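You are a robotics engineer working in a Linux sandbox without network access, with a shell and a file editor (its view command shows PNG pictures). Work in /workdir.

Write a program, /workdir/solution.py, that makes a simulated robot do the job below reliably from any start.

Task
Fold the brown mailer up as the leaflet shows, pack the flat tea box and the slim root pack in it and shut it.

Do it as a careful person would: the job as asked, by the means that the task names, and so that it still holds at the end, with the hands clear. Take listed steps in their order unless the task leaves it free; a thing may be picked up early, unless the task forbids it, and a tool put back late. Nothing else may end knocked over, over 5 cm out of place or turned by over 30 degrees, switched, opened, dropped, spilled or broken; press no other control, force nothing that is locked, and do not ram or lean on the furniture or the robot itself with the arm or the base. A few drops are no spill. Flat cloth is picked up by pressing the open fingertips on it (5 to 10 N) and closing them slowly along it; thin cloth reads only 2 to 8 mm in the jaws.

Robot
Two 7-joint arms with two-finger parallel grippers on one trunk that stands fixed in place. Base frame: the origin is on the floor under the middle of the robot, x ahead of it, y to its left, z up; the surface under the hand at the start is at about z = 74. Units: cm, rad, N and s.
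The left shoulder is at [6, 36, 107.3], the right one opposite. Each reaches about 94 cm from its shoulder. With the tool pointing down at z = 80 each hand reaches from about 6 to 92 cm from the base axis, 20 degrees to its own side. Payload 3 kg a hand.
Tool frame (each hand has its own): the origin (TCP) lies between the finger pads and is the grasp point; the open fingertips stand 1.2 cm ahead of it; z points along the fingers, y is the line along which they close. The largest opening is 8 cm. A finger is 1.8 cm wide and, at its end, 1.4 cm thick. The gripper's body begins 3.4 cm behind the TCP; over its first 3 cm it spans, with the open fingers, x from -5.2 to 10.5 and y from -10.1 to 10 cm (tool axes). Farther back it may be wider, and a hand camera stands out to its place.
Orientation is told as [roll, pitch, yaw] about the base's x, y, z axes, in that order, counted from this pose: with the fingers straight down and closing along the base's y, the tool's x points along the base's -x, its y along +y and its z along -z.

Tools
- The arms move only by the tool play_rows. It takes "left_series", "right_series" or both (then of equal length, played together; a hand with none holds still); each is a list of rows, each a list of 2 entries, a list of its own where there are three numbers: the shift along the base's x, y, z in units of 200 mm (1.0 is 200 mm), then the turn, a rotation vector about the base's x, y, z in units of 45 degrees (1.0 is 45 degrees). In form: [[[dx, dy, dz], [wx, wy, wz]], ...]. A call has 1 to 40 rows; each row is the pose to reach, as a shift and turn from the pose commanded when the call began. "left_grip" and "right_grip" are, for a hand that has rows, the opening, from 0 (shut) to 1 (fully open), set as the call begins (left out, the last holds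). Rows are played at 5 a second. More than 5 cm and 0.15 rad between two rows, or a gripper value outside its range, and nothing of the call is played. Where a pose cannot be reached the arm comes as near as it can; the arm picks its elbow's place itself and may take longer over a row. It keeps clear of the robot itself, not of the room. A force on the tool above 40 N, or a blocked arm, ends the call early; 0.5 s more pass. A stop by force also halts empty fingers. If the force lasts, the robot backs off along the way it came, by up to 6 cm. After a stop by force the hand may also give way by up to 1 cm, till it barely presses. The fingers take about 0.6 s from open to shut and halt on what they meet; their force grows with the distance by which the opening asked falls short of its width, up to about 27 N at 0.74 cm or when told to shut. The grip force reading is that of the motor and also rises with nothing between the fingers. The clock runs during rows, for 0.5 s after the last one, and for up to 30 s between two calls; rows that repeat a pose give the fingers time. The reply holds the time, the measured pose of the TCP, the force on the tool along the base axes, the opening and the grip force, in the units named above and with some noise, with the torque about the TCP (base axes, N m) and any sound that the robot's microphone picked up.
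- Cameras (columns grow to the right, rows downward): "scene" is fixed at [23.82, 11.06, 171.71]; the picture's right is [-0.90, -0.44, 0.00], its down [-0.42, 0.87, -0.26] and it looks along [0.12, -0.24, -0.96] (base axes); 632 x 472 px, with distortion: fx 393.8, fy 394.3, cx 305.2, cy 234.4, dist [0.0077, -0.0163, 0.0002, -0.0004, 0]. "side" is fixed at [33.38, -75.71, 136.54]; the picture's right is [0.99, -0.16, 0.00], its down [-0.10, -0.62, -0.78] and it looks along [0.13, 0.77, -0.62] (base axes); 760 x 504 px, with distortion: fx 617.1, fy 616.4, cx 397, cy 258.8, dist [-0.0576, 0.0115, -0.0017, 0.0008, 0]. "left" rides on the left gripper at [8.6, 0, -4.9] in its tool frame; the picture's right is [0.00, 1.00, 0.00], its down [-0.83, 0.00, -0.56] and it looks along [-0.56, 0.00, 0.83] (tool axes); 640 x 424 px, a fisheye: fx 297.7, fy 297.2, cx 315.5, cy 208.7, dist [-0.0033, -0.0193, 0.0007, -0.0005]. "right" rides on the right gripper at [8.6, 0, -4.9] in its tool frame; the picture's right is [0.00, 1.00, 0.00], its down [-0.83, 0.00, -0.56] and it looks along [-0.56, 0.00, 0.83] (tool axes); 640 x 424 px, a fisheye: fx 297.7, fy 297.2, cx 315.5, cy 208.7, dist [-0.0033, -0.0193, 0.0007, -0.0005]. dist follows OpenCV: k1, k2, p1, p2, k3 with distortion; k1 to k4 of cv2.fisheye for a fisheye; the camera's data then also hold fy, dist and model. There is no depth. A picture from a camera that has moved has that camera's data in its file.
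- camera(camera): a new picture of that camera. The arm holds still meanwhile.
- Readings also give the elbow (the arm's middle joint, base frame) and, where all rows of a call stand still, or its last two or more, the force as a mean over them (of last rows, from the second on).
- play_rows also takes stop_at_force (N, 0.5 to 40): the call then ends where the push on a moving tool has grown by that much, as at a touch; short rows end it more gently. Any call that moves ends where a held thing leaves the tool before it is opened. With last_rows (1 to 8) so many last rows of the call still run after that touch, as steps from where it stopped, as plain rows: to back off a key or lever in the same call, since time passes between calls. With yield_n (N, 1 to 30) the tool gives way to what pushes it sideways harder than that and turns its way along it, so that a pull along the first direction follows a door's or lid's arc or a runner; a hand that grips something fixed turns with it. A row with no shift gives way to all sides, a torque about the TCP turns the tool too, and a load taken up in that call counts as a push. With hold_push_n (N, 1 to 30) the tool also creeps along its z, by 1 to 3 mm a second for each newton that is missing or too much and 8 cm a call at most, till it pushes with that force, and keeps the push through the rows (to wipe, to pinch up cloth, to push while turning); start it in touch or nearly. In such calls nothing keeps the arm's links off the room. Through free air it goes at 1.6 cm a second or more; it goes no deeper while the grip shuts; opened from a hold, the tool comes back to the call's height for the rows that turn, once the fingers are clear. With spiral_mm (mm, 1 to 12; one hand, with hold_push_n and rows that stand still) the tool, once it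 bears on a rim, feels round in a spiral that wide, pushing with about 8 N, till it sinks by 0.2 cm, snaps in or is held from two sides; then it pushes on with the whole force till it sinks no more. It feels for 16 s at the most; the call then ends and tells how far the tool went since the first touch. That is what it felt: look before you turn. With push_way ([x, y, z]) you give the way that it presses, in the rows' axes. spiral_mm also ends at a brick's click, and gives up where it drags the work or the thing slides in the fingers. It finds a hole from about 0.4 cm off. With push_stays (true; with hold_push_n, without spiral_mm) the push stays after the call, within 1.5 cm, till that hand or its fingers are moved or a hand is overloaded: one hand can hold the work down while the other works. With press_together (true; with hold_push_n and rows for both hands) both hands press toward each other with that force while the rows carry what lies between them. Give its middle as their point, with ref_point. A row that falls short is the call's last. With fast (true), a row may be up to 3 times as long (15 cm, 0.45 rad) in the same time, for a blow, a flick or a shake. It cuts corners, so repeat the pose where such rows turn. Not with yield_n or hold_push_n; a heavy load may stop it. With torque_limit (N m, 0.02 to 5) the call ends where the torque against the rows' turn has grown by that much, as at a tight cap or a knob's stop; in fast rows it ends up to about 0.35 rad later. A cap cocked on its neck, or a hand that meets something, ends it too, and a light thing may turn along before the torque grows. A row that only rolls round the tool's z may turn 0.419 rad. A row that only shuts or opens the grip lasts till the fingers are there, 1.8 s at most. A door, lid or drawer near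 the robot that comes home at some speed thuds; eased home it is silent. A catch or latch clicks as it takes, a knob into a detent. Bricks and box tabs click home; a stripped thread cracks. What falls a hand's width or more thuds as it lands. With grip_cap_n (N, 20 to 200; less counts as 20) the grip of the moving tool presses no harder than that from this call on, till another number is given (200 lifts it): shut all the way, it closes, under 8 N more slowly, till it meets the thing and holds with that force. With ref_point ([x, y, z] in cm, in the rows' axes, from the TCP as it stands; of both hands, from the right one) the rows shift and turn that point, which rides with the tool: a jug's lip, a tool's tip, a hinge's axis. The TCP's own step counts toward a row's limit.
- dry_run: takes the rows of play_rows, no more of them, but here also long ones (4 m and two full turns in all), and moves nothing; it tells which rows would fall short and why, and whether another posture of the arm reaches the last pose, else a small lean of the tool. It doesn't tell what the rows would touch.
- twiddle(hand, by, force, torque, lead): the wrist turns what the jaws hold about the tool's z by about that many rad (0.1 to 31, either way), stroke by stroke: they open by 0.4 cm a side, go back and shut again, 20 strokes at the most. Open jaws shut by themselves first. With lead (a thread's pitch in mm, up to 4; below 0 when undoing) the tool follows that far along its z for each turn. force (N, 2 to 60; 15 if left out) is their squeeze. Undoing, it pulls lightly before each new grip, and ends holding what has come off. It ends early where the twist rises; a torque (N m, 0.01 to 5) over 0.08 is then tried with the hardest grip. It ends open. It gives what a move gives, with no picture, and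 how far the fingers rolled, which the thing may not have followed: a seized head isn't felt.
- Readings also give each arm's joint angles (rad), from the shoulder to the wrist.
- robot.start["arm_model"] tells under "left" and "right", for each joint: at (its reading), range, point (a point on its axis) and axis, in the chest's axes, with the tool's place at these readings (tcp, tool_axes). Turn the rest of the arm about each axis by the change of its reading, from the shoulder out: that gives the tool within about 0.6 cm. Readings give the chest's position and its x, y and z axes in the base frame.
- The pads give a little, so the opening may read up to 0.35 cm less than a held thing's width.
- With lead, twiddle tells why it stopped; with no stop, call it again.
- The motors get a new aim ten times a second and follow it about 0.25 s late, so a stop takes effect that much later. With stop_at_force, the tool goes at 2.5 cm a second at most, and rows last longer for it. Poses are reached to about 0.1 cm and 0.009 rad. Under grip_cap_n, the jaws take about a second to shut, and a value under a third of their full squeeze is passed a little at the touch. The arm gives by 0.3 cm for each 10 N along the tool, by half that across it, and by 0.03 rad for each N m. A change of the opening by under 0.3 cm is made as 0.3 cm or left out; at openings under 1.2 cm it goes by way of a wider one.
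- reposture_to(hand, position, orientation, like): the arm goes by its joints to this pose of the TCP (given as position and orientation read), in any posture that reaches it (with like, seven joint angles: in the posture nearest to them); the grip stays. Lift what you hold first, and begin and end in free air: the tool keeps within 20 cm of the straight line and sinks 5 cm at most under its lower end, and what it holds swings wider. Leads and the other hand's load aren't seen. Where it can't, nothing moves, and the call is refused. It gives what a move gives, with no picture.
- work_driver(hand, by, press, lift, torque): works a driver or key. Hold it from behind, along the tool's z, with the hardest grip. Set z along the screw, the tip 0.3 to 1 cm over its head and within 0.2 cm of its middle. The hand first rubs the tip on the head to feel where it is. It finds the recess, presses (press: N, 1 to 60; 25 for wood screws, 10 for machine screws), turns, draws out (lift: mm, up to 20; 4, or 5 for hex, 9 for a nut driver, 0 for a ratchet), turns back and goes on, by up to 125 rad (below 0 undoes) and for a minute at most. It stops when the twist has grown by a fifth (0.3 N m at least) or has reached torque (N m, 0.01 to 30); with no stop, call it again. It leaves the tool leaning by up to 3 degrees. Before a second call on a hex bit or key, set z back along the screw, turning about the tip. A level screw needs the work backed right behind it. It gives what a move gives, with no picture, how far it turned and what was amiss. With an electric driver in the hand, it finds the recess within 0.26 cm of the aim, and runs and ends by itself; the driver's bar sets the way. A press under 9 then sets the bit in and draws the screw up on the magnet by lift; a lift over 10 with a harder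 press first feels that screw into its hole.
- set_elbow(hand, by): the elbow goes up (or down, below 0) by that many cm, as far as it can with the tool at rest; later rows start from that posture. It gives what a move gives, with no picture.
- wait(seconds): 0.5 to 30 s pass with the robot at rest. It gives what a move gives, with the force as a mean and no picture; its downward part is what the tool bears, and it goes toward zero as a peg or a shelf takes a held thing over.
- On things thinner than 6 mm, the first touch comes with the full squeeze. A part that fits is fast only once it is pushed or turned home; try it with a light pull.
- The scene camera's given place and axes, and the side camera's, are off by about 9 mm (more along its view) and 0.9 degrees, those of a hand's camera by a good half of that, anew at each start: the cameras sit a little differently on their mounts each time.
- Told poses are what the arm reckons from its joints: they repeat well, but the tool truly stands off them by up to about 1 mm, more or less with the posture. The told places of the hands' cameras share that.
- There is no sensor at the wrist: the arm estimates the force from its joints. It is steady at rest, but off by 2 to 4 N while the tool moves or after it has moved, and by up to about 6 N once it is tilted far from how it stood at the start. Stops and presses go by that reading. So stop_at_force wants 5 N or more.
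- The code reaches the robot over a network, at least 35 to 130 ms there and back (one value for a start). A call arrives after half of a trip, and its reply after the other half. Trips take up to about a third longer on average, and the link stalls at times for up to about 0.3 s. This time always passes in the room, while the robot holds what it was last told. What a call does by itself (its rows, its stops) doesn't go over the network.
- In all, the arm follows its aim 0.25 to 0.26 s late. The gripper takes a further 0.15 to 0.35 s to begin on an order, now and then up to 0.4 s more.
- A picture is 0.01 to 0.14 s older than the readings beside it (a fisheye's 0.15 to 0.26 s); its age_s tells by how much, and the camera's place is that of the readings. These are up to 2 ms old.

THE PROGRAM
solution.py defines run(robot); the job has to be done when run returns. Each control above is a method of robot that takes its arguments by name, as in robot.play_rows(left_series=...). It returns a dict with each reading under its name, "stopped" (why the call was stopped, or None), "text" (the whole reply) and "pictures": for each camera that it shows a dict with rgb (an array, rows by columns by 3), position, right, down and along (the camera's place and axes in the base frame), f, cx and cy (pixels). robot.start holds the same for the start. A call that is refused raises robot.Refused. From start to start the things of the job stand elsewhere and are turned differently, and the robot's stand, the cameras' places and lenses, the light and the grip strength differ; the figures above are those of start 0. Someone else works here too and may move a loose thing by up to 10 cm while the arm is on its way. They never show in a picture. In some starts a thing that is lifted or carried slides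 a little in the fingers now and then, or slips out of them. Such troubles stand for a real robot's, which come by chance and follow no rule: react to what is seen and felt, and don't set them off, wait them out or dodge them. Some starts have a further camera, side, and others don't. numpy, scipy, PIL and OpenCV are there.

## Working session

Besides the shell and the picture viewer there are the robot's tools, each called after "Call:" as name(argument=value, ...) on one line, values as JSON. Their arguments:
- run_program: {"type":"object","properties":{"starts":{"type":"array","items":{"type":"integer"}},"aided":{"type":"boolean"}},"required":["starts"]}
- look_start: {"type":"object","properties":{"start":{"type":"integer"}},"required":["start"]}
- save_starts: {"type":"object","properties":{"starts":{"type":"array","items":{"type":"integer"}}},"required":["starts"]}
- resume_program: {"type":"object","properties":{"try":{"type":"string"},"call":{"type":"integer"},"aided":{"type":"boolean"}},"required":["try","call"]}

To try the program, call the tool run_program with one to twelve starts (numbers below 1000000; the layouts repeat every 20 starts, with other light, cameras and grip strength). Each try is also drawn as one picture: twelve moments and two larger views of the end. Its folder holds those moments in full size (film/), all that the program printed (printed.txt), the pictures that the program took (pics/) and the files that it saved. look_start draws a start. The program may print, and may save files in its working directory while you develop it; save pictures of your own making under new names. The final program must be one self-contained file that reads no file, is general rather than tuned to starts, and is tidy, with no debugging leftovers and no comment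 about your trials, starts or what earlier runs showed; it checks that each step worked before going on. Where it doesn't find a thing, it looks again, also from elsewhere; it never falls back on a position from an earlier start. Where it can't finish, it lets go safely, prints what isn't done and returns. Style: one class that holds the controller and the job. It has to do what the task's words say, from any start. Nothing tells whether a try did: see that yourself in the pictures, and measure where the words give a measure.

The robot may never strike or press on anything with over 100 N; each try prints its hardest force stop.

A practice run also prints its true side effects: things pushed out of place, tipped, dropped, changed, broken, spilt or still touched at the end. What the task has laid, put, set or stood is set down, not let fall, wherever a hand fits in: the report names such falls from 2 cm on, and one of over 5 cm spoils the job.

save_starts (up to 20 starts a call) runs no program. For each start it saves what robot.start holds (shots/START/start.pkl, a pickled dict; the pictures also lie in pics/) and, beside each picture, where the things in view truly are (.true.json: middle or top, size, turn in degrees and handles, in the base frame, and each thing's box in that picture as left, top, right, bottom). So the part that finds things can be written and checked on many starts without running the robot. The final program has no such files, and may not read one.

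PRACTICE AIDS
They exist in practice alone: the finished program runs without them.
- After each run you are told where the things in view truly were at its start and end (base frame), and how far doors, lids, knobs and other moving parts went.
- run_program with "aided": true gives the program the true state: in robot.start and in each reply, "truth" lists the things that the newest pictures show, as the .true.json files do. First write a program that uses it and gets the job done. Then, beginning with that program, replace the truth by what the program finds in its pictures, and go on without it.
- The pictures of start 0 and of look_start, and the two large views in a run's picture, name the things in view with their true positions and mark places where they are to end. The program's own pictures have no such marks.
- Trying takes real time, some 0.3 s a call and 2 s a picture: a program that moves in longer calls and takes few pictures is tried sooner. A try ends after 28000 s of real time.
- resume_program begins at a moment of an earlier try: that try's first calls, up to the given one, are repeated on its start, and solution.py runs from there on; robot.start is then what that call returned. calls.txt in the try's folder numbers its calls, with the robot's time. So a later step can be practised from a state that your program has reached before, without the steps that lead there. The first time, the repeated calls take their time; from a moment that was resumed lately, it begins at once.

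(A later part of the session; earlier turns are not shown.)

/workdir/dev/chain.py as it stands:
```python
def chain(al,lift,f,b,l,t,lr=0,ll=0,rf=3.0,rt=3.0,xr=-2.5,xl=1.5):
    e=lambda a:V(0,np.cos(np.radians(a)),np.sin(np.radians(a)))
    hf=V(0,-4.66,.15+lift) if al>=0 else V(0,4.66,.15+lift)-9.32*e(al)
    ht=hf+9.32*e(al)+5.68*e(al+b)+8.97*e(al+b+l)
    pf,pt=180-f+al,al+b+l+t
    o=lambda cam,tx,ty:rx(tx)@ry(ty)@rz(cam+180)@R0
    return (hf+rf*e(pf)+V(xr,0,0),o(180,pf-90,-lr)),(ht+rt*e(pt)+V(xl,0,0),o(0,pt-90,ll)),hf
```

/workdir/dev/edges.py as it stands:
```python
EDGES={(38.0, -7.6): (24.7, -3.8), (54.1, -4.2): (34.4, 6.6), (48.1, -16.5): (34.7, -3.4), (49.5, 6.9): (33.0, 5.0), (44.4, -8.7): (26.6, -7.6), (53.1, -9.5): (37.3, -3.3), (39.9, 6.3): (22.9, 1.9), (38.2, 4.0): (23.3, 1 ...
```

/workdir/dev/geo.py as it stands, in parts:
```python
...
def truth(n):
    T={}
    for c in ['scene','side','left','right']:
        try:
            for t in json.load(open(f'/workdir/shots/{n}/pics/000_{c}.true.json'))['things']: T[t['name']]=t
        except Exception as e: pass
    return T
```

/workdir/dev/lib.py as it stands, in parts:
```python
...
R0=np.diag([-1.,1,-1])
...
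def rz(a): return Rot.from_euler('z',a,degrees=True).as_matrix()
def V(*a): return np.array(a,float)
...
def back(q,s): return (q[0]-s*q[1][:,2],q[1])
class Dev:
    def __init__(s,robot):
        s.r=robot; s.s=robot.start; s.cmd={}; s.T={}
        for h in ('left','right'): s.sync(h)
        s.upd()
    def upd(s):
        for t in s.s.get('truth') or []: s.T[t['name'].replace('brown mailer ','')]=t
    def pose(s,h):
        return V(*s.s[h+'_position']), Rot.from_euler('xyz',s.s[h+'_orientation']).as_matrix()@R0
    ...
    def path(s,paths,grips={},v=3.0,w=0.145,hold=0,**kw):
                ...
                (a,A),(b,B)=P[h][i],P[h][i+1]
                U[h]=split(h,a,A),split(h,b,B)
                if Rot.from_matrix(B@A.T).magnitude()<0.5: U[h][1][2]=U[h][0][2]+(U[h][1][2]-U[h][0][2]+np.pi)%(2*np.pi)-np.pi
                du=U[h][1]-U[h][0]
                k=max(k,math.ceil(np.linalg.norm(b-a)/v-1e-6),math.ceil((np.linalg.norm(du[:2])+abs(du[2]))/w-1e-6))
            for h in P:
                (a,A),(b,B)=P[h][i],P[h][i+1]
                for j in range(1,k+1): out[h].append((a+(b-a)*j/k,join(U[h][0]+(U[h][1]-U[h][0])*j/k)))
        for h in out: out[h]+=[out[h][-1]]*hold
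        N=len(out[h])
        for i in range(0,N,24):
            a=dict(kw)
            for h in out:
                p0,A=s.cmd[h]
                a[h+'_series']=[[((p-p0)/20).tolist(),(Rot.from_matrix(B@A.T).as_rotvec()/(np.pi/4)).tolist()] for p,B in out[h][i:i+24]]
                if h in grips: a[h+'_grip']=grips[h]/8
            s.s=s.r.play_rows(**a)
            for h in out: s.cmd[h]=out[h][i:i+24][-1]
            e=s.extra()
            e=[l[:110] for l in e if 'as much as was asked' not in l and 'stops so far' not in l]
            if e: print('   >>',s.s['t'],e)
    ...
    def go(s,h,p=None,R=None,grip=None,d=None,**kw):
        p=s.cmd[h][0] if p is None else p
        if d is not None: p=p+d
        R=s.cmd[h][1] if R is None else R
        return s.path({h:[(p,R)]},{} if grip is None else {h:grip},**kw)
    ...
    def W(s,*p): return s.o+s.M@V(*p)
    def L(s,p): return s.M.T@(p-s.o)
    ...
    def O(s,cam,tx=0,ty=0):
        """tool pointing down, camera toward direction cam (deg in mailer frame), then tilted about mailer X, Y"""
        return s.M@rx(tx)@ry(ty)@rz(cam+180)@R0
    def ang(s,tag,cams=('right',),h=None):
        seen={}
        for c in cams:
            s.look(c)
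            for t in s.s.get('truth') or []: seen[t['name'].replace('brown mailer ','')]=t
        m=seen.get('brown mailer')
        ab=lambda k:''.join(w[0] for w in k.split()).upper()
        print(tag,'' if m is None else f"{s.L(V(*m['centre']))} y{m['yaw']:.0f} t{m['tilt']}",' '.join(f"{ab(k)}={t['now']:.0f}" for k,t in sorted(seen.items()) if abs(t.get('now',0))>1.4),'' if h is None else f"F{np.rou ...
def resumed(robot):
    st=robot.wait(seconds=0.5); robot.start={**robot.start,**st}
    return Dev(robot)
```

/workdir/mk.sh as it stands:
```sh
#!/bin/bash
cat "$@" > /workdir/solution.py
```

```bash
cd /workdir && python3 dev/edge0.py; ls runs/027_start5 runs/026_start5 runs/026_start5/pics | head -60; python3 - <<'E'
import sys; sys.path.insert(0,'dev')
from geo import *
for n in range(20):
    T=truth(n)
    print(n,[ (k,T[k]['size']) for k in ('brown mailer','flat tea box','slim root pack','brown mailer inside') if k in T])
print(truth(0).keys())
E
```

```text
0 24.7 -3.8 mailer [14.  0.] -16 ('flat t', [21.0, -25.0]) ('slim r', [15.0, 30.0]) ('muslin', [26.0, -39.0])
1 34.4 6.6 mailer [19.  0.] -3 ('flat t', [5.0, -23.0]) ('slim r', [11.0, 33.0]) ('muslin', [26.0, -34.0])
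2 34.7 -3.4 mailer [14.  0.] -48 ('flat t', [12.0, -24.0]) ('slim r', [13.0, 32.0]) ('leafle', [56.0, 15.0])
3 33.0 5.0 mailer [17.  0.] 67 ('flat t', [14.0, -19.0]) ('slim r', [10.0, 31.0]) ('muslin', [26.0, -36.0])
4 26.6 -7.6 mailer [19.  0.] 22 ('flat t', [17.0, -26.0]) ('slim r', [16.0, 26.0]) ('muslin', [27.0, -44.0]) ('leafle', [51.0, -6.0])
5 37.3 -3.3 mailer [16.  0.] -10 ('flat t', [21.0, -28.0]) ('slim r', [17.0, 28.0])
6 22.9 1.9 mailer [17.  0.] 15 ('flat t', [18.0, -29.0]) ('slim r', [9.0, 25.0]) ('muslin', [26.0, -44.0]) ('leafle', [53.0, -5.0])
7 23.3 1.1 mailer [15.  0.] -26 ('flat t', [15.0, -29.0]) ('slim r', [19.0, 29.0]) ('muslin', [27.0, -40.0]) ('leafle', [51.0, -1.0])
8 28.2 -2.9 mailer [19.  0.] -37 ('flat t', [20.0, -30.0]) ('slim r', [11.0, 21.0]) ('muslin', [26.0, -47.0])
9 23.5 -7.0 mailer [14.  0.] -22 ('flat t', [13.0, -29.0]) ('slim r', [8.0, 23.0]) ('muslin', [27.0, -42.0]) ('leafle', [54.0, 5.0]) ('folded', [22.0, 58.0])
10 33.4 -0.3 mailer [15.  0.] 65 ('flat t', [9.0, -25.0]) ('slim r', [19.0, 32.0]) ('muslin', [25.0, -38.0])
11 32.1 -0.5 mailer [15.  0.] 19 ('flat t', [13.0, -24.0]) ('slim r', [13.0, 27.0]) ('muslin', [27.0, -35.0])
12 36.0 -5.1 mailer [11.  0.] -34 ('flat t', [10.0, -23.0]) ('slim r', [21.0, 27.0]) ('leafle', [52.0, 6.0])
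13 27.2 3.2 mailer [18.  0.] 19 ('flat t', [8.0, -26.0]) ('slim r', [15.0, 30.0])
14 23.3 -1.1 mailer [21.  0.] -71 ('flat t', [13.0, -29.0]) ('slim r', [17.0, 30.0]) ('muslin', [29.0, -40.0]) ('leafle', [50.0, 7.0])
15 24.6 0.8 mailer [11.  0.] 19 ('flat t', [9.0, -32.0]) ('slim r', [12.0, 27.0]) ('leafle', [52.0, 4.0]) ('folded', [23.0, 57.0])
16 27.7 -6.5 mailer [10.  0.] 19 ('flat t', [15.0, -28.0]) ('slim r', [8.0, 30.0]) ('muslin', [26.0, -40.0]) ('leafle', [54.0, -8.0])
17 25.1 3.6 mailer [14.  0.] -33 ('flat t', [9.0, -22.0]) ('slim r', [22.0, 31.0]) ('muslin', [28.0, -37.0]) ('leafle', [56.0, 4.0])
18 22.9 -1.1 mailer [19.  0.] -16 ('flat t', [21.0, -29.0]) ('slim r', [9.0, 24.0]) ('muslin', [27.0, -43.0])
19 37.9 -4.1 mailer [18.  0.] 39 ('flat t', [21.0, -22.0]) ('slim r', [14.0, 34.0]) ('muslin', [27.0, -35.0])
runs/026_start5:
calls.txt
film
film.png
pics
printed.txt
solution.py

runs/026_start5/pics:
028_right.json
028_right.png
039_scene.json
039_scene.png
040_right.json
040_right.png
046_scene.json
046_scene.png
047_side.json
047_side.png
049_scene.json
049_scene.png
050_side.json
050_side.png
053_scene.json
053_scene.png
054_side.json
054_side.png
056_scene.json
056_scene.png
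057_side.json
057_side.png
059_scene.json
059_scene.png
060_side.json
060_side.png
062_scene.json
062_scene.png
063_side.json
063_side.png
067_scene.json
067_scene.png
068_side.json
068_side.png
072_scene.json
072_scene.png
073_side.json
073_side.png
075_scene.json
075_scene.png
076_side.json
076_side.png

runs/027_start5:
calls.txt
film
film.png
iklog.pkl
pics
printed.txt
solution.py
0 [('brown mailer', [15.6, 9.3, 0.3]), ('flat tea box', [10.0, 5.0, 1.7]), ('slim root pack', [12.0, 4.6, 1.7]), ('brown mailer inside', [11.2, 6.6])]
1 [('brown mailer', [15.6, 9.3, 0.3]), ('flat tea box', [10.0, 5.0, 1.7]), ('slim root pack', [12.0, 4.6, 1.7]), ('brown mailer inside', [11.2, 6.6])]
2 [('brown mailer', [15.6, 9.3, 0.3]), ('flat tea box', [10.0, 5.0, 1.7]), ('slim root pack', [12.0, 4.6, 1.7]), ('brown mailer inside', [11.2, 6.6])]
3 [('brown mailer', [15.6, 9.3, 0.3]), ('flat tea box', [10.0, 5.0, 1.7]), ('slim root pack', [12.0, 4.6, 1.7]), ('brown mailer inside', [11.2, 6.6])]
4 [('brown mailer', [15.6, 9.3, 0.3]), ('flat tea box', [10.0, 5.0, 1.7]), ('slim root pack', [12.0, 4.6, 1.7]), ('brown mailer inside', [11.2, 6.6])]
5 [('brown mailer', [15.6, 9.3, 0.3]), ('flat tea box', [10.0, 5.0, 1.7]), ('slim root pack', [12.0, 4.6, 1.7]), ('brown mailer inside', [11.2, 6.6])]
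6 [('brown mailer', [15.6, 9.3, 0.3]), ('flat tea box', [10.0, 5.0, 1.7]), ('slim root pack', [12.0, 4.6, 1.7]), ('brown mailer inside', [11.2, 6.6])]
7 [('brown mailer', [15.6, 9.3, 0.3]), ('flat tea box', [10.0, 5.0, 1.7]), ('slim root pack', [12.0, 4.6, 1.7]), ('brown mailer inside', [11.2, 6.6])]
8 [('brown mailer', [15.6, 9.3, 0.3]), ('flat tea box', [10.0, 5.0, 1.7]), ('slim root pack', [12.0, 4.6, 1.7]), ('brown mailer inside', [11.2, 6.6])]
9 [('brown mailer', [15.6, 9.3, 0.3]), ('flat tea box', [10.0, 5.0, 1.7]), ('slim root pack', [12.0, 4.6, 1.7]), ('brown mailer inside', [11.2, 6.6])]
10 [('brown mailer', [15.6, 9.3, 0.3]), ('flat tea box', [10.0, 5.0, 1.7]), ('slim root pack', [12.0, 4.6, 1.7]), ('brown mailer inside', [11.2, 6.6])]
11 [('brown mailer', [15.6, 9.3, 0.3]), ('flat tea box', [10.0, 5.0, 1.7]), ('slim root pack', [12.0, 4.6, 1.7]), ('brown mailer inside', [11.2, 6.6])]
12 [('brown mailer', [15.6, 9.3, 0.3]), ('flat tea box', [10.0, 5.0, 1.7]), ('slim root pack', [12.0, 4.6, 1.7]), ('brown mailer inside', [11.2, 6.6])]
13 [('brown mailer', [15.6, 9.3, 0.3]), ('flat tea box', [10.0, 5.0, 1.7]), ('slim root pack', [12.0, 4.6, 1.7]), ('brown mailer inside', [11.2, 6.6])]
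14 [('brown mailer', [15.6, 9.3, 0.3]), ('flat tea box', [10.0, 5.0, 1.7]), ('slim root pack', [12.0, 4.6, 1.7]), ('brown mailer inside', [11.2, 6.6])]
15 [('brown mailer', [15.6, 9.3, 0.3]), ('flat tea box', [10.0, 5.0, 1.7]), ('slim root pack', [12.0, 4.6, 1.7]), ('brown mailer inside', [11.2, 6.6])]
16 [('brown mailer', [15.6, 9.3, 0.3]), ('flat tea box', [10.0, 5.0, 1.7]), ('slim root pack', [12.0, 4.6, 1.7]), ('brown mailer inside', [11.2, 6.6])]
17 [('brown mailer', [15.6, 9.3, 0.3]), ('flat tea box', [10.0, 5.0, 1.7]), ('slim root pack', [12.0, 4.6, 1.7]), ('brown mailer inside', [11.2, 6.6])]
18 [('brown mailer', [15.6, 9.3, 0.3]), ('flat tea box', [10.0, 5.0, 1.7]), ('slim root pack', [12.0, 4.6, 1.7]), ('brown mailer inside', [11.2, 6.6])]
19 [('brown mailer', [15.6, 9.3, 0.3]), ('flat tea box', [10.0, 5.0, 1.7]), ('slim root pack', [12.0, 4.6, 1.7]), ('brown mailer inside', [11.2, 6.6])]
dict_keys(['brown mailer', 'flat tea box', 'brown mailer inside', 'slim root pack', 'brown mailer right lid wing', 'muslin', 'brown mailer right back ear', 'brown mailer right inner wall', 'brown mailer right wall top', 'brown mailer right outer wall', 'brown mailer left inner wall', 'brown mailer left wall top', 'brown mailer lid', 'brown mailer left back ear', 'brown mailer back wall', 'brown mailer left outer wall'])
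```

View /workdir/start0/pics/000_side.png

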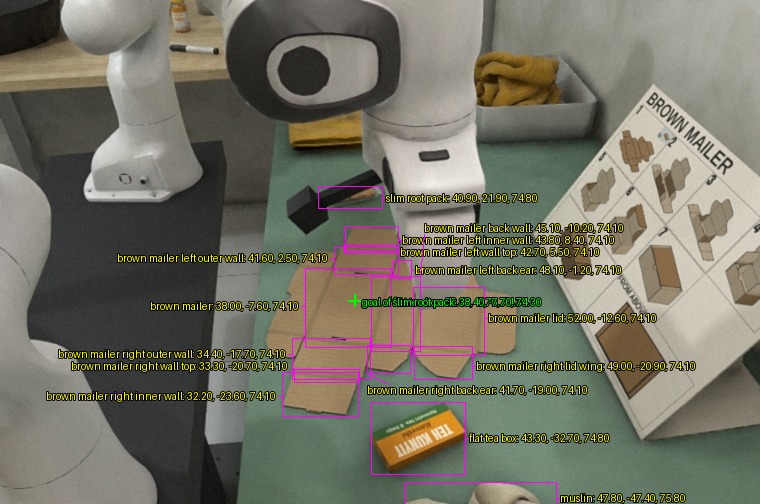

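```bash
cd /workdir && cat dev/e12.py; cat runs/027_start5/printed.txt | cut -c1-220 | tail -30; tail -30 runs/027_start5/calls.txt | cut -c1-150; cat dev/c1.py | head -40
```

```text
def run(robot):
    d=Dev(robot); rng=np.random.default_rng(1); log=[]
    def rec(): log.append({h:(d.cmd[h],d.s[h+'_joint angles']) for h in ('left','right')})
    rec()
    d.path({'left':[(V(48,10,100),R0)],'right':[(V(48,-30,100),R0)]}); rec()
    for nm,yaw,p1,p2 in (('end-end',0,V(48,-20,100),V(48,-10,100)),('end-box',90,V(48,-15,100),V(48,-5,100))):
        p0,A=d.cmd['right']; R=rz(yaw)@R0
        rows=[[((p-p0)/20).tolist(),(Rot.from_matrix(R@A.T).as_rotvec()/(np.pi/4)).tolist()] for p in np.linspace(p1,p2,21)]
        print(nm,robot.dry_run(right_series=rows)['text'][:150])
    for k in range(9):
        T={}
        for h,s in (('left',1),('right',-1)):
            p=V(rng.uniform(40,56),s*rng.uniform(16,28),rng.uniform(94,104))
            a=s*rng.uniform(20,100); t=rng.uniform(10,80)*(k%3!=2)
            T[h]=(p,rz(a)@ry(t)@rz(-a)@rz(-s*rng.uniform(-30,110))@R0)
        S={h:(d.cmd[h][0],split(h,*d.cmd[h])) for h in T}
        for u in (.25,.5,.75,1):
            d.path({h:[(S[h][0]+(T[h][0]-S[h][0])*u,join(S[h][1]+(split(h,*T[h])-S[h][1])*u))] for h in T}); rec()
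        if k%3==1: d.path({h:[d.cmd[h]] for h in T},hold=9); rec()
    pickle.dump(log,open('iklog.pkl','wb'))
end-end every row is in reach
end-box every row is in reach
13 16.1 s play_rows
14 17.4 s play_rows
15 18.6 s play_rows
16 19.8 s play_rows
17 21.0 s play_rows
18 22.3 s play_rows
19 23.7 s play_rows
20 25.0 s play_rows
21 26.2 s play_rows
22 27.4 s play_rows
23 28.6 s play_rows
24 30.0 s play_rows
25 32.6 s play_rows
26 33.9 s play_rows
27 35.1 s play_rows
28 36.4 s play_rows
29 37.6 s play_rows
30 39.3 s play_rows
31 41.0 s play_rows
32 42.6 s play_rows
33 44.2 s play_rows
34 45.6 s play_rows
35 47.1 s play_rows
36 48.5 s play_rows
37 50.0 s play_rows
38 52.6 s play_rows
39 53.7 s play_rows
40 54.7 s play_rows
41 55.9 s play_rows
42 56.9 s play_rows
from model import *
exec(open('dev/chain.py').read())
for w in [(26,3,77,0,0,0,0,0),(0,0,65,0,0,66,0,0),(0,0,60,0,0,110,10,-20),(-65,0,45,65,0,62,20,-35),(0,0,60,42,0,50,20,-35),(0,0,60,22,0,55,20,-35),(0,0,60,25,-35,80,20,-35),(0,0,60,50,-70,140,20,-35),(0,0,60,90,-75,70,20,-35),(0,0,60,140,-95,50,20,-35),(0,0,60,140,-95,50,10,-25)]:
    r,l,hf=chain(*w); T=lambda v:(v-V(0,-4.66,.15))@rx(w[0]).T+hf
    check(w,dict(zip('fblt',w[2:6])),{'R':(*r,.3),'L':(*l,.3)},T,ignore=('RFW','Ltuck'))
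```

```bash
cd /workdir && cat > dev/e13.py <<'E'
def run(robot):
    d=resumed(robot); W=d.W; O=d.O
    d.M=rz(-90.03); d.o=V(46.82,-8.9,74)+d.M@V(0.2,0.28,0)
    def C(*w,**k):
        r,l,_=chain(*w,**k); return (W(*r[0]),d.M@r[1]),(W(*l[0]),d.M@l[1])
    d.path({'left':[(W(0,6,14),O(90,-20)),(W(-6,0,16),O(180))],'right':[(W(3,-10,12),O(-90,20)),(V(45,-36,100),R0)]},{'right':8})
    r,_=C(0,0,79,0,0,0)
    d.path({'left':[back(r,8),r]},{'left':4}); d.go('left',grip=0,hold=4)
    d.path({'left':[C(10,4,70,0,0,0)[0]]})
    d.M=rz(180); d.o=V(48.5,-1,74)
    r,l=C(18,16,53,0,0,0)
    d.path({'left':[C(10,10,60,0,0,0)[0],r]})
    d.path({'right':[back(l,7)]}); d.ang('offer',('scene','right')); tk=d.L(V(*d.T['tuck flap']['centre'])); print(tk)
    al=np.degrees(np.arctan2(tk[2]-16.15,tk[1]+4.66))
    last=(al,16,35+al,0,0,0,0,0); r,l=C(*last)
    d.path({'right':[back(l,6),l]}); d.go('right',grip=0,hold=4); print(d.s['left_width'],d.s['right_width'])
    def to(*ws,wait=0):
        nonlocal last
        P=[]
        for w in ws:
            n=int(np.abs(V(*w)-V(*last)).max()/6)+1
            P+=[C(*x) for x in np.linspace(last,w,n+1)[1:]]; last=w
        d.path({'left':[p[0] for p in P],'right':[p[1] for p in P]},hold=2)
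        if wait: d.s={**d.s,**robot.wait(seconds=wait)}
        d.ang(last[:6],('scene','side'),h='right')
    to((25,16,52,0,0,-20,0,0),(35,16,60,0,-30,-30,0,0),(45,16,70,0,-60,0,0,0),(45,16,70,20,-90,20,0,0),(30,8,70,25,-85,50,0,0),wait=2)
    to((10,2,70,35,-70,60,0,0),(0,0,70,50,-70,65,10,5))
    to((0,0,70,75,-75,60,20,10))
    to((0,0,70,100,-80,60,25,20))
    to((0,0,70,125,-95,50,25,20))
    to((0,0,70,146,-105,45,25,20),wait=5)
    to((0,0,70,75,-80,80,25,15),(0,0,70,65,-90,132,25,5),wait=4)
    to((0,0,70,82,-60,70,0,0))
E
./mk.sh dev/lib.py dev/chain.py dev/e13.py
```

```text
(no output)
```

Call:
resume_program(try="016_start5", call=20, aided=true)

```text
start 5: the program ran to its end; ended at 106 s after 39 calls; force stops 0; side effects: parcel front is still touched; parcel flap is still touched; picture: runs/028_start5/film.png
truly, at the start (base frame, cm): brown mailer middle [53.1, -9.5, 74.1], turned -103.0 degrees; flat tea box middle [56.3, -37.3, 74.8], turned 169.0 degrees; brown mailer inside top [53.5, -9.6, 74.3], turned -103.0 degrees; slim root pack middle [55.3, 18.7, 74.8], turned -57.0 degrees; brown mailer left inner wall middle [56.9, 7.0, 74.1], turned to -0.0 degrees (shut 90.0, open 0.0); brown mailer left wall top middle [56.2, 4.0, 74.1], turned to -0.0 degrees (shut 90.0, open 0.0); brown mailer right inner wall middle [49.2, -26.1, 74.1], turned to -0.0 degrees (shut 90.0, open 0.0); brown mailer right wall top middle [49.9, -23.1, 74.1], turned to -0.0 degrees (shut 90.0, open 0.0); brown mailer right outer wall middle [50.7, -20.0, 74.1], turned to -0.0 degrees (shut 90.0, open 0.0); brown mailer left outer wall middle [55.5, 0.9, 74.1], turned to -0.0 degrees (shut 90.0, open 0.0); brown mailer right back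 ear middle [58.1, -20.4, 74.1], turned to 0.0 degrees (shut 90.0, open 0.0); brown mailer left front ear middle [48.1, 1.4, 74.1], turned to -0.0 degrees (shut 90.0, open 0.0); brown mailer left back ear middle [62.4, -1.9, 74.1], turned to 0.0 degrees (shut 90.0, open 0.0); brown mailer right front ear middle [43.8, -17.1, 74.1], turned to -0.0 degrees (shut 90.0, open 0.0); brown mailer right lid wing middle [65.5, -21.4, 74.1], turned to 0.0 degrees (shut 90.0, open 0.0); brown mailer left lid wing middle [69.5, -4.3, 74.1], turned to 0.0 degrees (shut 90.0, open 0.0)
truly, at the end (base frame, cm): brown mailer middle [48.6, 0.2, 77.0], turned 180.0 degrees; flat tea box middle [56.3, -37.3, 74.8], turned 169.0 degrees; brown mailer inside top [48.6, -0.1, 77.3], turned 180.0 degrees; slim root pack middle [55.3, 18.7, 74.8], turned -57.0 degrees; brown mailer tuck flap middle [48.5, -14.7, 84.6], turned to 109.0 degrees (shut 90.0, open 0.0); brown mailer front wall middle [48.6, 4.9, 76.8], turned to 105.9 degrees (shut 90.0, open 0.0); brown mailer lid middle [48.5, -10.5, 83.5], turned to -79.2 degrees (shut 90.0, open 0.0); brown mailer left front ear middle [58.1, 5.0, 76.6], turned to -5.6 degrees (shut 90.0, open 0.0); brown mailer right lid wing middle [39.8, -10.5, 83.5], turned to 0.1 degrees (shut 90.0, open 0.0); brown mailer left outer wall middle [59.3, 0.3, 77.1], turned to 4.1 degrees (shut 90.0, open 0.0); brown mailer back wall middle [48.5, -4.9, 82.3], turned to 24.7 degrees (shut 90.0, open 0.0); brown mailer left lid wing middle [57.3, -10.5, 83.5], turned to 0.0 degrees (shut 90.0, open 0.0); brown mailer right front ear middle [39.1, 5.0, 76.6], turned to -2.5 degrees (shut 90.0, open 0.0); brown mailer left wall top middle [62.4, 0.4, 77.3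], turned to 0.1 degrees (shut 90.0, open 0.0); brown mailer left back ear middle [58.0, -4.8, 82.1], turned to 0.0 degrees (shut 90.0, open 0.0); brown mailer right back ear middle [39.1, -4.8, 82.2], turned to 0.0 degrees (shut 90.0, open 0.0)
truly, parts that move: brown mailer left inner wall turns from 90 (shut) to 0 (open) degrees: -0 at the start, -0 to -0 on the way, -0 at the end; brown mailer left wall top turns from 90 (shut) to 0 (open) degrees: -0 at the start, -0 to 0.1 on the way, 0.1 at the end; brown mailer right inner wall turns from 90 (shut) to 0 (open) degrees: -0 at the start, -0 to -0 on the way, 0 at the end; brown mailer right wall top turns from 90 (shut) to 0 (open) degrees: -0 at the start, -0 to -0 on the way, 0 at the end; brown mailer right outer wall turns from 90 (shut) to 0 (open) degrees: -0 at the start, -0 to 0.2 on the way, 0.2 at the end; brown mailer left outer wall turns from 90 (shut) to 0 (open) degrees: -0 at the start, -0 to 6.4 on the way, 4.1 at the end; brown mailer right back ear turns from 90 (shut) to 0 (open) degrees: 0 at the start, 0 to 0 on the way, 0 at the end; brown mailer left front ear turns from 90 (shut) to 0 (open) degrees: -0 at the start, -8.6 to -0 on the way, -5.6 at the end
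offer [ 0.3 -0.9 16.8] y-179 t17 FW=52 
[-0. 20. 23.]
0.29 0.29
(30, 8, 70, 25, -85, 50) [ 0.3 -2.  10.6] y-179 t43 BW=-7 FW=84 L=-66 TF=48 F[1. 5. 6.]
(0, 0, 70, 50, -70, 65) [ 0.1 -1.   2.1] y-180 t24 BW=-3 FW=94 LOW=3 L=-55 TF=80 F[-1. -2. 19.]
(0, 0, 70, 75, -75, 60) [ 0.  -1.5  3.3] y179 t36 BW=-3 FW=105 LFE=-3 LOW=4 L=-62 TF=90 F[1. 4. 3.]
(0, 0, 70, 100, -80, 60) [-0.1 -2.3  4.2] y177 t50 BW=-3 FW=120 LFE=-7 LOW=5 L=-77 TF=110 F[-3.  5.  2.]
(0, 0, 70, 125, -95, 50) [-0.1 -2.4  4.3] y176 t51 BW=16 FW=118 LFE=-8 LOW=6 L=-105 TF=119 F[-3. 10. -4.]
(0, 0, 70, 146, -105, 45) [-0.2 -2.5  4.5] y176 t52 BW=25 FW=116 LFE=-9 LOW=6 L=-122 TF=136 F[ -3.  18. -13.]
(0, 0, 70, 65, -90, 132) [-0.1 -0.3  1.1] y178 t6 BW=42 FW=74 LFE=-5 LOW=6 L=-80 TF=141 F[6. 8. 6.]
(0, 0, 70, 82, -60, 70) [-0.1 -1.2  3. ] y180 t37 BW=25 FW=106 LFE=-6 LOW=4 L=-79 RFE=-2 TF=109 F[-0.  2.  1.]
```

View /workdir/runs/028_start5/film.png

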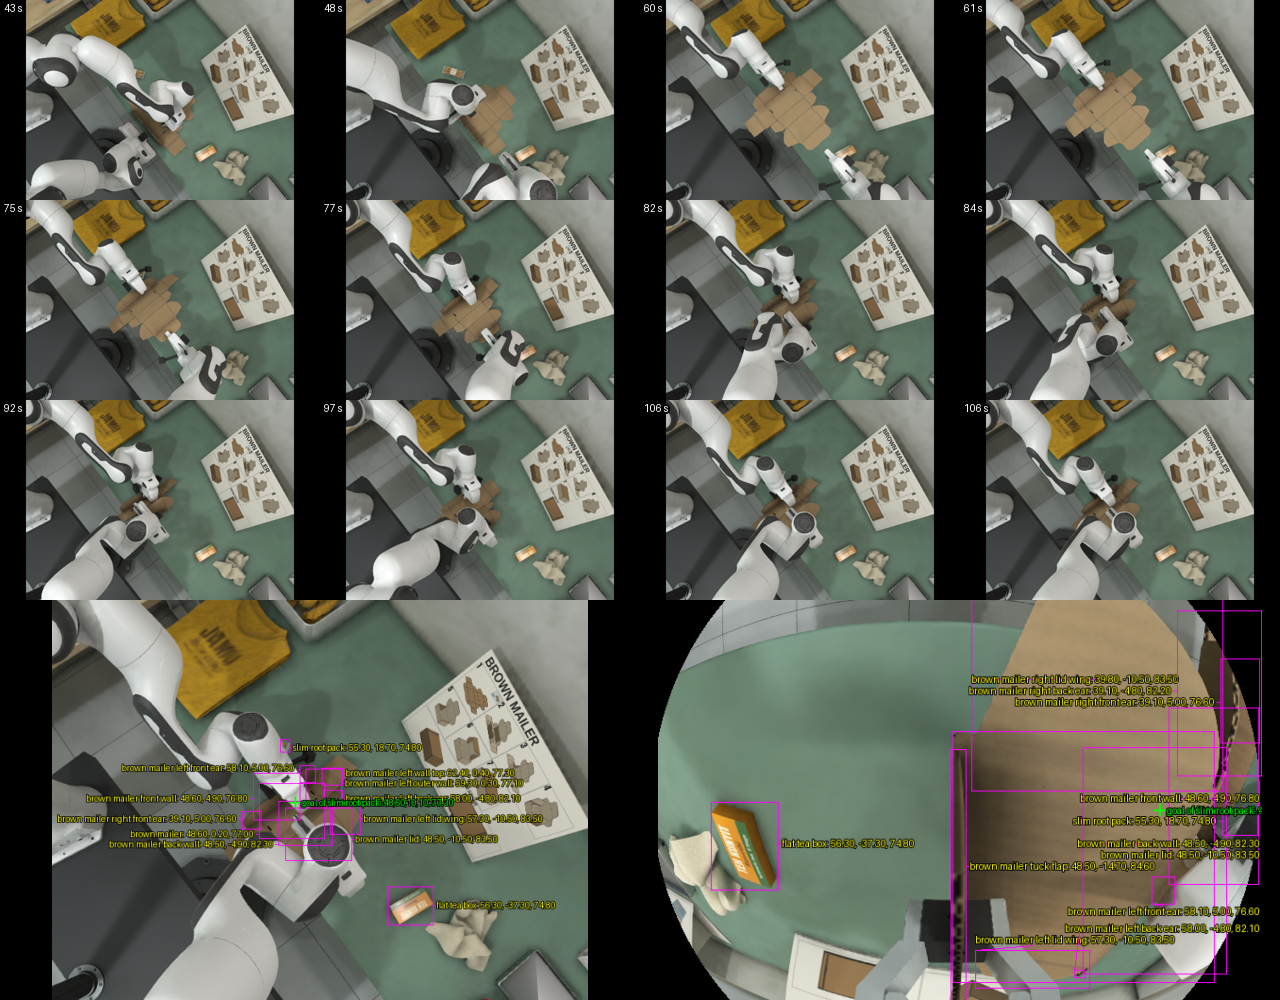

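```bash
cd /workdir && sed -n 20,42p runs/028_start5/calls.txt | cut -c1-100 | tr '\n' ';'
cat > dev/e14.py <<'E'
def run(robot):
    d=resumed(robot); W=d.W; O=d.O
    d.M=rz(180); d.o=V(48.5,-1,74)
    def C(*w,**k):
        r,l,_=chain(*w,**k); return (W(*r[0]),d.M@r[1]),(W(*l[0]),d.M@l[1])
    last=(15.5,16,50.5,0,0,0,0,0); hands=['left','right']
    def to(*ws,wait=0):
        nonlocal last
        P=[]
        for w in ws:
            n=int(np.abs(V(*w)-V(*last)).max()/6)+1
            P+=[C(*x) for x in np.linspace(last,w,n+1)[1:]]; last=w
        d.path({h:[p[h=='right'] for p in P] for h in hands},hold=2)
        if wait: d.s={**d.s,**robot.wait(seconds=wait)}
        d.ang(last[:6],('scene','side'),h='right')
    to((10,12,60,0,0,40,0,0),(3,3,72,0,0,75,0,0),(0,0,75,0,0,90,0,0))
    r,_=C(*last); d.go('left',grip=3,hold=3)
    H=O(-90,10)
    d.path({'left':[back(r,6),(W(0,-4,11),H)]}); d.go('left',grip=0,hold=1); d.path({'left':[(W(0,-2.3,2.3),H)]})
    d.go('left',d=V(0,0,-2),stop_at_force=8,v=0.3)
    d.go('left',hold=6,hold_push_n=28,push_way=[0,0,-1],push_stays=True)
    hands=['right']
    to((0,0,70,0,0,122,0,0),wait=4)
    to((0,0,70,3,-5,45,0,0))
    to((0,0,70,20,-32,62,0,0))
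    to((0,0,70,50,-65,70,0,0))
    to((0,0,70,90,-90,65,0,0))
    to((0,0,70,120,-105,55,0,0))
    to((0,0,70,143,-113,45,0,0),wait=5)
    to((0,0,70,85,-125,85,0,0),wait=4)
    to((0,0,70,80,-70,70,0,0))
    d.go('right',grip=4,hold=3); d.path({'right':[back(C(*last)[1],8)]}); d.ang('free',('scene','side','right'))
E
./mk.sh dev/lib.py dev/chain.py dev/e14.py
```

```text
20 42.6 s camera;21 43.8 s wait;22 48.2 s play_rows;23 50.2 s play_rows;24 52.2 s play_rows;25 53.5 s play_rows;26 57.9 s play_rows;27 60.5 s play_rows;28 60.6 s camera;29 60.7 s camera;30 62.0 s play_rows;31 64.4 s play_rows;32 70.0 s play_rows;33 71.8 s play_rows;34 74.4 s wait;35 74.5 s camera;36 74.7 s camera;37 77.1 s play_rows;38 77.2 s camera;39 77.4 s camera;40 79.4 s play_rows;41 79.5 s camera;42 79.7 s camera;
```

Call:
resume_program(try="028_start5", call=31, aided=true)

```text
start 5: the program ran to its end; ended at 123 s after 45 calls; force stops 4, the hardest at 134 N; side effects: parcel front is still touched; picture: runs/029_start5/film.png
truly, at the start (base frame, cm): brown mailer middle [53.1, -9.5, 74.1], turned -103.0 degrees; flat tea box middle [56.3, -37.3, 74.8], turned 169.0 degrees; brown mailer inside top [53.5, -9.6, 74.3], turned -103.0 degrees; slim root pack middle [55.3, 18.7, 74.8], turned -57.0 degrees; brown mailer left inner wall middle [56.9, 7.0, 74.1], turned to -0.0 degrees (shut 90.0, open 0.0); brown mailer left wall top middle [56.2, 4.0, 74.1], turned to -0.0 degrees (shut 90.0, open 0.0); brown mailer right inner wall middle [49.2, -26.1, 74.1], turned to -0.0 degrees (shut 90.0, open 0.0); brown mailer right wall top middle [49.9, -23.1, 74.1], turned to -0.0 degrees (shut 90.0, open 0.0); brown mailer right outer wall middle [50.7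, -20.0, 74.1], turned to -0.0 degrees (shut 90.0, open 0.0); brown mailer left outer wall middle [55.5, 0.9, 74.1], turned to -0.0 degrees (shut 90.0, open 0.0); brown mailer right back ear middle [58.1, -20.4, 74.1], turned to 0.0 degrees (shut 90.0, open 0.0); brown mailer left front ear middle [48.1, 1.4, 74.1], turned to -0.0 degrees (shut 90.0, open 0.0); brown mailer left back ear middle [62.4, -1.9, 74.1], turned to 0.0 degrees (shut 90.0, open 0.0); brown mailer right front ear middle [43.8, -17.1, 74.1], turned to -0.0 degrees (shut 90.0, open 0.0); brown mailer right lid wing middle [65.5, -21.4, 74.1], turned to 0.0 degrees (shut 90.0, open 0.0); brown mailer left lid wing middle [69.5, -4.3, 74.1], turned to 0.0 degrees (shut 90.0, open 0.0)
truly, at the end (base frame, cm): brown mailer middle [48.5, 5.2, 74.1], turned 180.0 degrees; flat tea box middle [56.3, -37.3, 74.8], turned 169.0 degrees; brown mailer inside top [48.5, 4.8, 74.3], turned 180.0 degrees; slim root pack middle [55.3, 18.7, 74.8], turned -57.0 degrees; brown mailer back wall middle [48.5, -2.3, 74.2], turned to 1.2 degrees (shut 90.0, open 0.0); brown mailer front wall middle [48.5, 10.2, 76.9], turned to 84.3 degrees (shut 90.0, open 0.0); brown mailer left back ear middle [57.9, -2.2, 74.2], turned to 0.4 degrees (shut 90.0, open 0.0); brown mailer right back ear middle [39.0, -2.1, 74.2], turned to 0.1 degrees (shut 90.0, open 0.0); brown mailer lid middle [48.4, -9.6, 75.0], turned to 8.8 degrees (shut 90.0, open 0.0); brown mailer left outer wall middle [59.2, 5.1, 74.2], turned to 0.3 degrees (shut 90.0, open 0.0); brown mailer right outer wall middle [37.8, 5.3, 74.2], turned to 0.1 degrees (shut 90.0, open 0.0); brown mailer left front ear middle [58.0, 10.1, 76.8], turned to -1.2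 degrees (shut 90.0, open 0.0); brown mailer right front ear middle [39.0, 10.2, 76.8], turned to -1.2 degrees (shut 90.0, open 0.0); brown mailer left lid wing middle [57.2, -9.6, 75.1], turned to 0.2 degrees (shut 90.0, open 0.0); brown mailer right lid wing middle [39.7, -9.5, 75.1], turned to 1.3 degrees (shut 90.0, open 0.0); brown mailer tuck flap middle [48.4, -15.2, 78.0], turned to 50.3 degrees (shut 90.0, open 0.0)
truly, parts that move: brown mailer left inner wall turns from 90 (shut) to 0 (open) degrees: -0 at the start, -0 to -0 on the way, -0 at the end; brown mailer left wall top turns from 90 (shut) to 0 (open) degrees: -0 at the start, -0 to 0.1 on the way, 0.1 at the end; brown mailer right inner wall turns from 90 (shut) to 0 (open) degrees: -0 at the start, -0 to -0 on the way, 0 at the end; brown mailer right wall top turns from 90 (shut) to 0 (open) degrees: -0 at the start, -0 to -0 on the way, 0 at the end; brown mailer right outer wall turns from 90 (shut) to 0 (open) degrees: -0 at the start, -0 to 0.5 on the way, 0.1 at the end; brown mailer left outer wall turns from 90 (shut) to 0 (open) degrees: -0 at the start, -0 to 0.5 on the way, 0.3 at the end; brown mailer right back ear turns from 90 (shut) to 0 (open) degrees: 0 at the start, 0 to 0.1 on the way, 0.1 at the end; brown mailer left front ear turns from 90 (shut) to 0 (open) degrees: -0 at the start, -1.3 to -0 on the way, -1.2 at the end
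(0, 0, 75, 0, 0, 90) [ 0.1 -0.2  0.5] y-179 t3 BW=2 FW=72 TF=89 F[ 3. -1. 18.]
(0, 0, 70, 0, 0, 122) [0.  0.  0.1] y-180 t0 FW=72 TF=119 F[-0. -5.  0.]
   >> 92.0 ['stopped in row 14 (right hand): the force on the tool passed its limit at 131 N (the readings are from after t']
(0, 0, 70, 3, -5, 45) [ 0.  -0.1  0.2] y-180 t0 FW=72 TF=50 F[2. 0. 1.]
   >> 94.1 ['stopped in row 6 (right hand): the force on the tool passed its limit at 134 N (the readings are from after th']
(0, 0, 70, 20, -32, 62) [-0.2 -0.2  0.2] y180 t0 FW=72 TF=51 F[-1. -2.  3.]
(0, 0, 70, 50, -65, 70) [ 0.1 -2.7  0.2] y-180 t0 BW=4 FW=72 L=2 TF=50 F[1. 2. 3.]
(0, 0, 70, 90, -90, 65) [ 0.  -5.1  0.2] y180 t1 BW=13 FW=72 L=9 TF=43 F[-1.  4.  1.]
(0, 0, 70, 120, -105, 55) [ 0.  -7.3  0.2] y180 t0 BW=17 FW=94 L=14 TF=40 F[-0.  5.  0.]
(0, 0, 70, 143, -113, 45) [ 0.  -8.7  0.1] y180 t0 BW=8 FW=106 L=36 TF=32 F[-1.  6.  3.]
   >> 112.5 ['stopped in row 11 (right hand): the force on the tool passed its limit at 130 N (the readings are from after t']
(0, 0, 70, 85, -125, 85) [ 0.  -7.7  0.2] y180 t0 FW=99 L=3 TF=46 F[0. 2. 3.]
   >> 118.4 ['stopped in row 2 (right hand): the force on the tool passed its limit at 55 N (the readings are from after the']
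(0, 0, 70, 80, -70, 70) [ 0.  -7.6  0.2] y180 t1 FW=98 L=2 TF=47 F[-0.  1.  3.]
free [ 0.  -6.2  0.1] y180 t0 FW=84 L=9 TF=50
```

```bash
cd /workdir && python3 - <<'E'
s=open('dev/lib.py').read()
s=s.replace("class Dev:","""HULL=np.array([(x,y,z) for X,Y,Z in (((-2.1,2.1),(-9.7,9.7),(-4.3,-12)),((7.6,10.2),(-1.8,1.8),(-4.9,)),((11.2,),(-1.8,1.8),(-6.3,-8.5)),((-5.2,),(-1.8,1.8),(-4.5,-9.2))) for x in X for y in Y for z in Z])
class Dev:""")
s=s.replace("        for h in out: out[h]+=[out[h][-1]]*hold\n","""        for h in out:
            low=min(p[2]+(HULL@R[2]).min() for p,R in out[h])-74
            if low<s.floor: raise Exception(f'{h} hull low {low:.1f}')
        for h in out: out[h]+=[out[h][-1]]*hold
""").replace("    def __init__(s,robot):\n","    floor=0.0\n    def __init__(s,robot):\n")
open('dev/lib.py','w').write(s)
s=open('dev/e14.py').read()
s=s.replace("    to((10,12,60,0,0,40,0,0),(3,3,72,0,0,75,0,0),(0,0,75,0,0,90,0,0))\n","""    to((25,16,50,0,0,-18,0,0),(33,16,58,-5,-20,-3,0,0))
    to((40,16,70,-7,-50,30,0,0),(40,13,80,-7,-85,90,0,0),(35,8,88,-7,-95,128,0,0),wait=4)
    to((10,3,75,0,-30,100,0,0),(0,0.1,78,10,-16,92,0,0))
""").replace("""    to((0,0,70,0,0,122,0,0),wait=4)
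    to((0,0,70,3,-5,45,0,0))
    to((0,0,70,20,-32,62,0,0))
    to((0,0,70,50,-65,70,0,0))
""","""    to((0,0,70,20,-32,85,0,0))
    to((0,0,70,50,-65,80,0,0))
""").replace("(0,0,70,85,-125,85,0,0)","(0,0,70,90,-125,105,0,0)")
open('dev/e14.py','w').write(s)
E
./mk.sh dev/lib.py dev/chain.py dev/e14.py
```

```text
(no output)
```

Call:
resume_program(try="028_start5", call=31, aided=true)

```text
start 5: the program ran to its end; ended at 128 s after 46 calls; force stops 0; side effects: parcel is still touched; picture: runs/030_start5/film.png
truly, at the start (base frame, cm): brown mailer middle [53.1, -9.5, 74.1], turned -103.0 degrees; flat tea box middle [56.3, -37.3, 74.8], turned 169.0 degrees; brown mailer inside top [53.5, -9.6, 74.3], turned -103.0 degrees; slim root pack middle [55.3, 18.7, 74.8], turned -57.0 degrees; brown mailer left inner wall middle [56.9, 7.0, 74.1], turned to -0.0 degrees (shut 90.0, open 0.0); brown mailer left wall top middle [56.2, 4.0, 74.1], turned to -0.0 degrees (shut 90.0, open 0.0); brown mailer right inner wall middle [49.2, -26.1, 74.1], turned to -0.0 degrees (shut 90.0, open 0.0); brown mailer right wall top middle [49.9, -23.1, 74.1], turned to -0.0 degrees (shut 90.0, open 0.0); brown mailer right outer wall middle [50.7, -20.0, 74.1], turned to -0.0 degrees (shut 90.0, open 0.0); brown mailer left outer wall middle [55.5, 0.9, 74.1], turned to -0.0 degrees (shut 90.0, open 0.0); brown mailer right back ear middle [58.1, -20.4, 74.1], turned to 0.0 degrees (shut 90.0, open 0.0); brown mailer left front ear middle [48.1, 1.4, 74.1], turned to -0.0 degrees (shut 90.0, open 0.0); brown mailer left back ear middle [62.4, -1.9, 74.1], turned to 0.0 degrees (shut 90.0, open 0.0); brown mailer right front ear middle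 [43.8, -17.1, 74.1], turned to -0.0 degrees (shut 90.0, open 0.0); brown mailer right lid wing middle [65.5, -21.4, 74.1], turned to 0.0 degrees (shut 90.0, open 0.0); brown mailer left lid wing middle [69.5, -4.3, 74.1], turned to 0.0 degrees (shut 90.0, open 0.0)
truly, at the end (base frame, cm): brown mailer middle [48.6, -1.2, 74.1], turned -180.0 degrees; flat tea box middle [56.3, -37.3, 74.8], turned 169.0 degrees; brown mailer inside top [48.6, -1.6, 74.3], turned -180.0 degrees; slim root pack middle [55.3, 18.7, 74.8], turned -57.0 degrees; brown mailer front wall middle [48.5, 4.0, 76.9], turned to 79.1 degrees (shut 90.0, open 0.0); brown mailer back wall middle [48.6, -6.4, 77.0], turned to 78.7 degrees (shut 90.0, open 0.0); brown mailer right front ear middle [39.0, 4.0, 76.8], turned to -1.2 degrees (shut 90.0, open 0.0); brown mailer left front ear middle [58.0, 4.1, 76.8], turned to -1.2 degrees (shut 90.0, open 0.0); brown mailer tuck flap middle [48.7, -16.6, 82.5], turned to 71.0 degrees (shut 90.0, open 0.0); brown mailer right outer wall middle [37.9, -1.2, 74.2], turned to 0.0 degrees (shut 90.0, open 0.0); brown mailer left outer wall middle [59.3, -1.1, 74.2], turned to 0.0 degrees (shut 90.0, open 0.0); brown mailer right back ear middle [39.1, -6.7, 76.7], turned to -8.9 degrees (shut 90.0, open 0.0); brown mailer left back ear middle [58.1, -6.6, 76.7], turned to -8.9 degrees (shut 90.0, open 0.0); brown mailer lid middle [48.6, -11.4, 79.9], turned to -76.4 degrees (shut 90.0, open 0.0); brown mailer right wall top middle [34.7, -1.2, 74.2], turned to -0.0 degrees (shut 90.0, open 0.0); brown mailer left wall top middle [62.5, -1.1, 74.2], turned to 0.1 degrees (shut 90.0, open 0.0)
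truly, parts that move: brown mailer left inner wall turns from 90 (shut) to 0 (open) degrees: -0 at the start, -0 to -0 on the way, -0 at the end; brown mailer left wall top turns from 90 (shut) to 0 (open) degrees: -0 at the start, -0 to 0.1 on the way, 0.1 at the end; brown mailer right inner wall turns from 90 (shut) to 0 (open) degrees: -0 at the start, -0 to -0 on the way, -0 at the end; brown mailer right wall top turns from 90 (shut) to 0 (open) degrees: -0 at the start, -0 to -0 on the way, -0 at the end; brown mailer right outer wall turns from 90 (shut) to 0 (open) degrees: -0 at the start, -0 to 1 on the way, 0 at the end; brown mailer left outer wall turns from 90 (shut) to 0 (open) degrees: -0 at the start, -0 to 0.9 on the way, 0 at the end; brown mailer right back ear turns from 90 (shut) to 0 (open) degrees: 0 at the start, -21.9 to 0 on the way, -8.9 at the end; brown mailer left front ear turns from 90 (shut) to 0 (open) degrees: -0 at the start, -1.3 to -0 on the way, -1.2 at the end
(33, 16, 58, -5, -20, -3) [ 0.1 -1.4 18.8] y-180 t32 BW=-9 FW=57 L=-12 TF=-6 F[2. 8. 7.]
(35, 8, 88, -7, -95, 128) [ 0.1 -1.1 11. ] y-180 t30 BW=-6 FW=84 L=-94 TF=131 F[1. 2. 3.]
(0, 0.1, 78, 10, -16, 92) [ 0.1 -0.1  1.2] y-179 t4 BW=3 FW=82 L=-20 TF=98 F[ 2. -1. 16.]
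(0, 0, 70, 20, -32, 85) [-0.   0.1  0.1] y-180 t0 BW=21 FW=79 L=-34 TF=87 F[2. 8. 4.]
(0, 0, 70, 50, -65, 80) [-0.   0.1  0.1] y-180 t0 BW=53 FW=79 L=-70 TF=82 F[-1.  5.  0.]
(0, 0, 70, 90, -90, 65) [-0.   0.1  0.1] y-180 t0 BW=93 FW=79 L=-94 TF=67 F[-1.  5.  2.]
(0, 0, 70, 120, -105, 55) [-0.   0.1  0.1] y-180 t0 BW=124 FW=79 L=-108 TF=55 F[0. 4. 4.]
(0, 0, 70, 143, -113, 45) [-0.   0.1  0.1] y-180 t0 BW=144 FW=79 LBE=-22 L=-114 RBE=-22 TF=46 F[0. 7. 7.]
(0, 0, 70, 90, -125, 105) [-0.1  0.1  0.1] y-180 t0 BW=94 FW=79 LBE=-9 L=-130 RBE=-9 TF=106 F[-1.  3.  2.]
(0, 0, 70, 80, -70, 70) [-0.1  0.2  0.1] y-180 t0 BW=84 FW=79 LBE=-9 L=-76 RBE=-9 TF=71 F[3. 1. 2.]
free [-0.1  0.2  0.1] y-180 t0 BW=79 FW=79 LBE=-9 L=-76 RBE=-9 TF=71
```

```bash
cd /workdir && tail -3 runs/030_start5/calls.txt
cat > dev/e15.py <<'E'
def run(robot):
    d=resumed(robot); W=d.W; O=d.O
    d.M=rz(180); d.o=V(48.6,-1.2,74)
    def fw(f,x,lean,cam=180,r=3.2): return W(x,-4.66-r*np.cos(np.radians(f)),.15+r*np.sin(np.radians(f))),O(cam,90-f,lean)
    d.path({'left':[(W(0,-3.5,12),O(-90,10)),back(fw(79,-4.5,-20),8)],'right':[(V(48,-34,96),rz(90)@R0)]},{'right':0})
    d.go('left',grip=3,hold=1); d.path({'left':[fw(79,-4.5,-20)]}); d.go('left',grip=0,hold=4)
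    P=[]
    for a in np.linspace(180,270,10):
        d.M=rz(a); d.o=V(48.6-(a-180)/90*2,-1.2-(a-180)/90*8,74); P.append(fw(88,-4.5,-20))
    d.path({'left':P},w=0.1,hold=1); d.ang('A',('scene','side'))
    def ear(e,w,s=1,z=2.0,lean=15):
        c=np.interp(e,[0,60,90,140],[3,2.3,2.3,2.8]); a=np.radians(e); R=O(0 if s>0 else 180,0,s*lean)
        n=.15+.9*abs(np.sin(a))+1.4*abs(np.cos(a))
        y=4.66+(.05 if w<0 else .45)
        return W(s*(7.48+c*np.cos(a)+n*np.sin(a)),w*(y-c*np.sin(a)+n*np.cos(a)),z)-1.22*R[:,2],R
    for w in (-1,1):
        p,R=ear(0,w); p=p+d.M@V(0,w*1.8,0); q=p+d.M@V(4.5,0,0)
        d.path({'right':[(q+V(0,0,9),R),(q,R),(p+d.M@V(.6,0,0),R)]+[ear(e,w) for e in range(0,91,10)]},v=2,hold=1); d.ang('e90',('right','side'),'right')
        d.path({'right':[ear(e,w) for e in range(90,146,11)]},hold=2); robot.wait(seconds=4); d.ang('e145',('right','side'),'right')
        d.path({'right':[ear(e,w) for e in (130,110,90,70)]+[(ear(70,w)[0]+d.M@V(5,0,0),R)]},hold=2); d.ang('rest',('right','side'))
E
./mk.sh dev/lib.py dev/e15.py
```

```text
75 128.0 s camera
76 128.2 s camera
77 128.3 s camera
```

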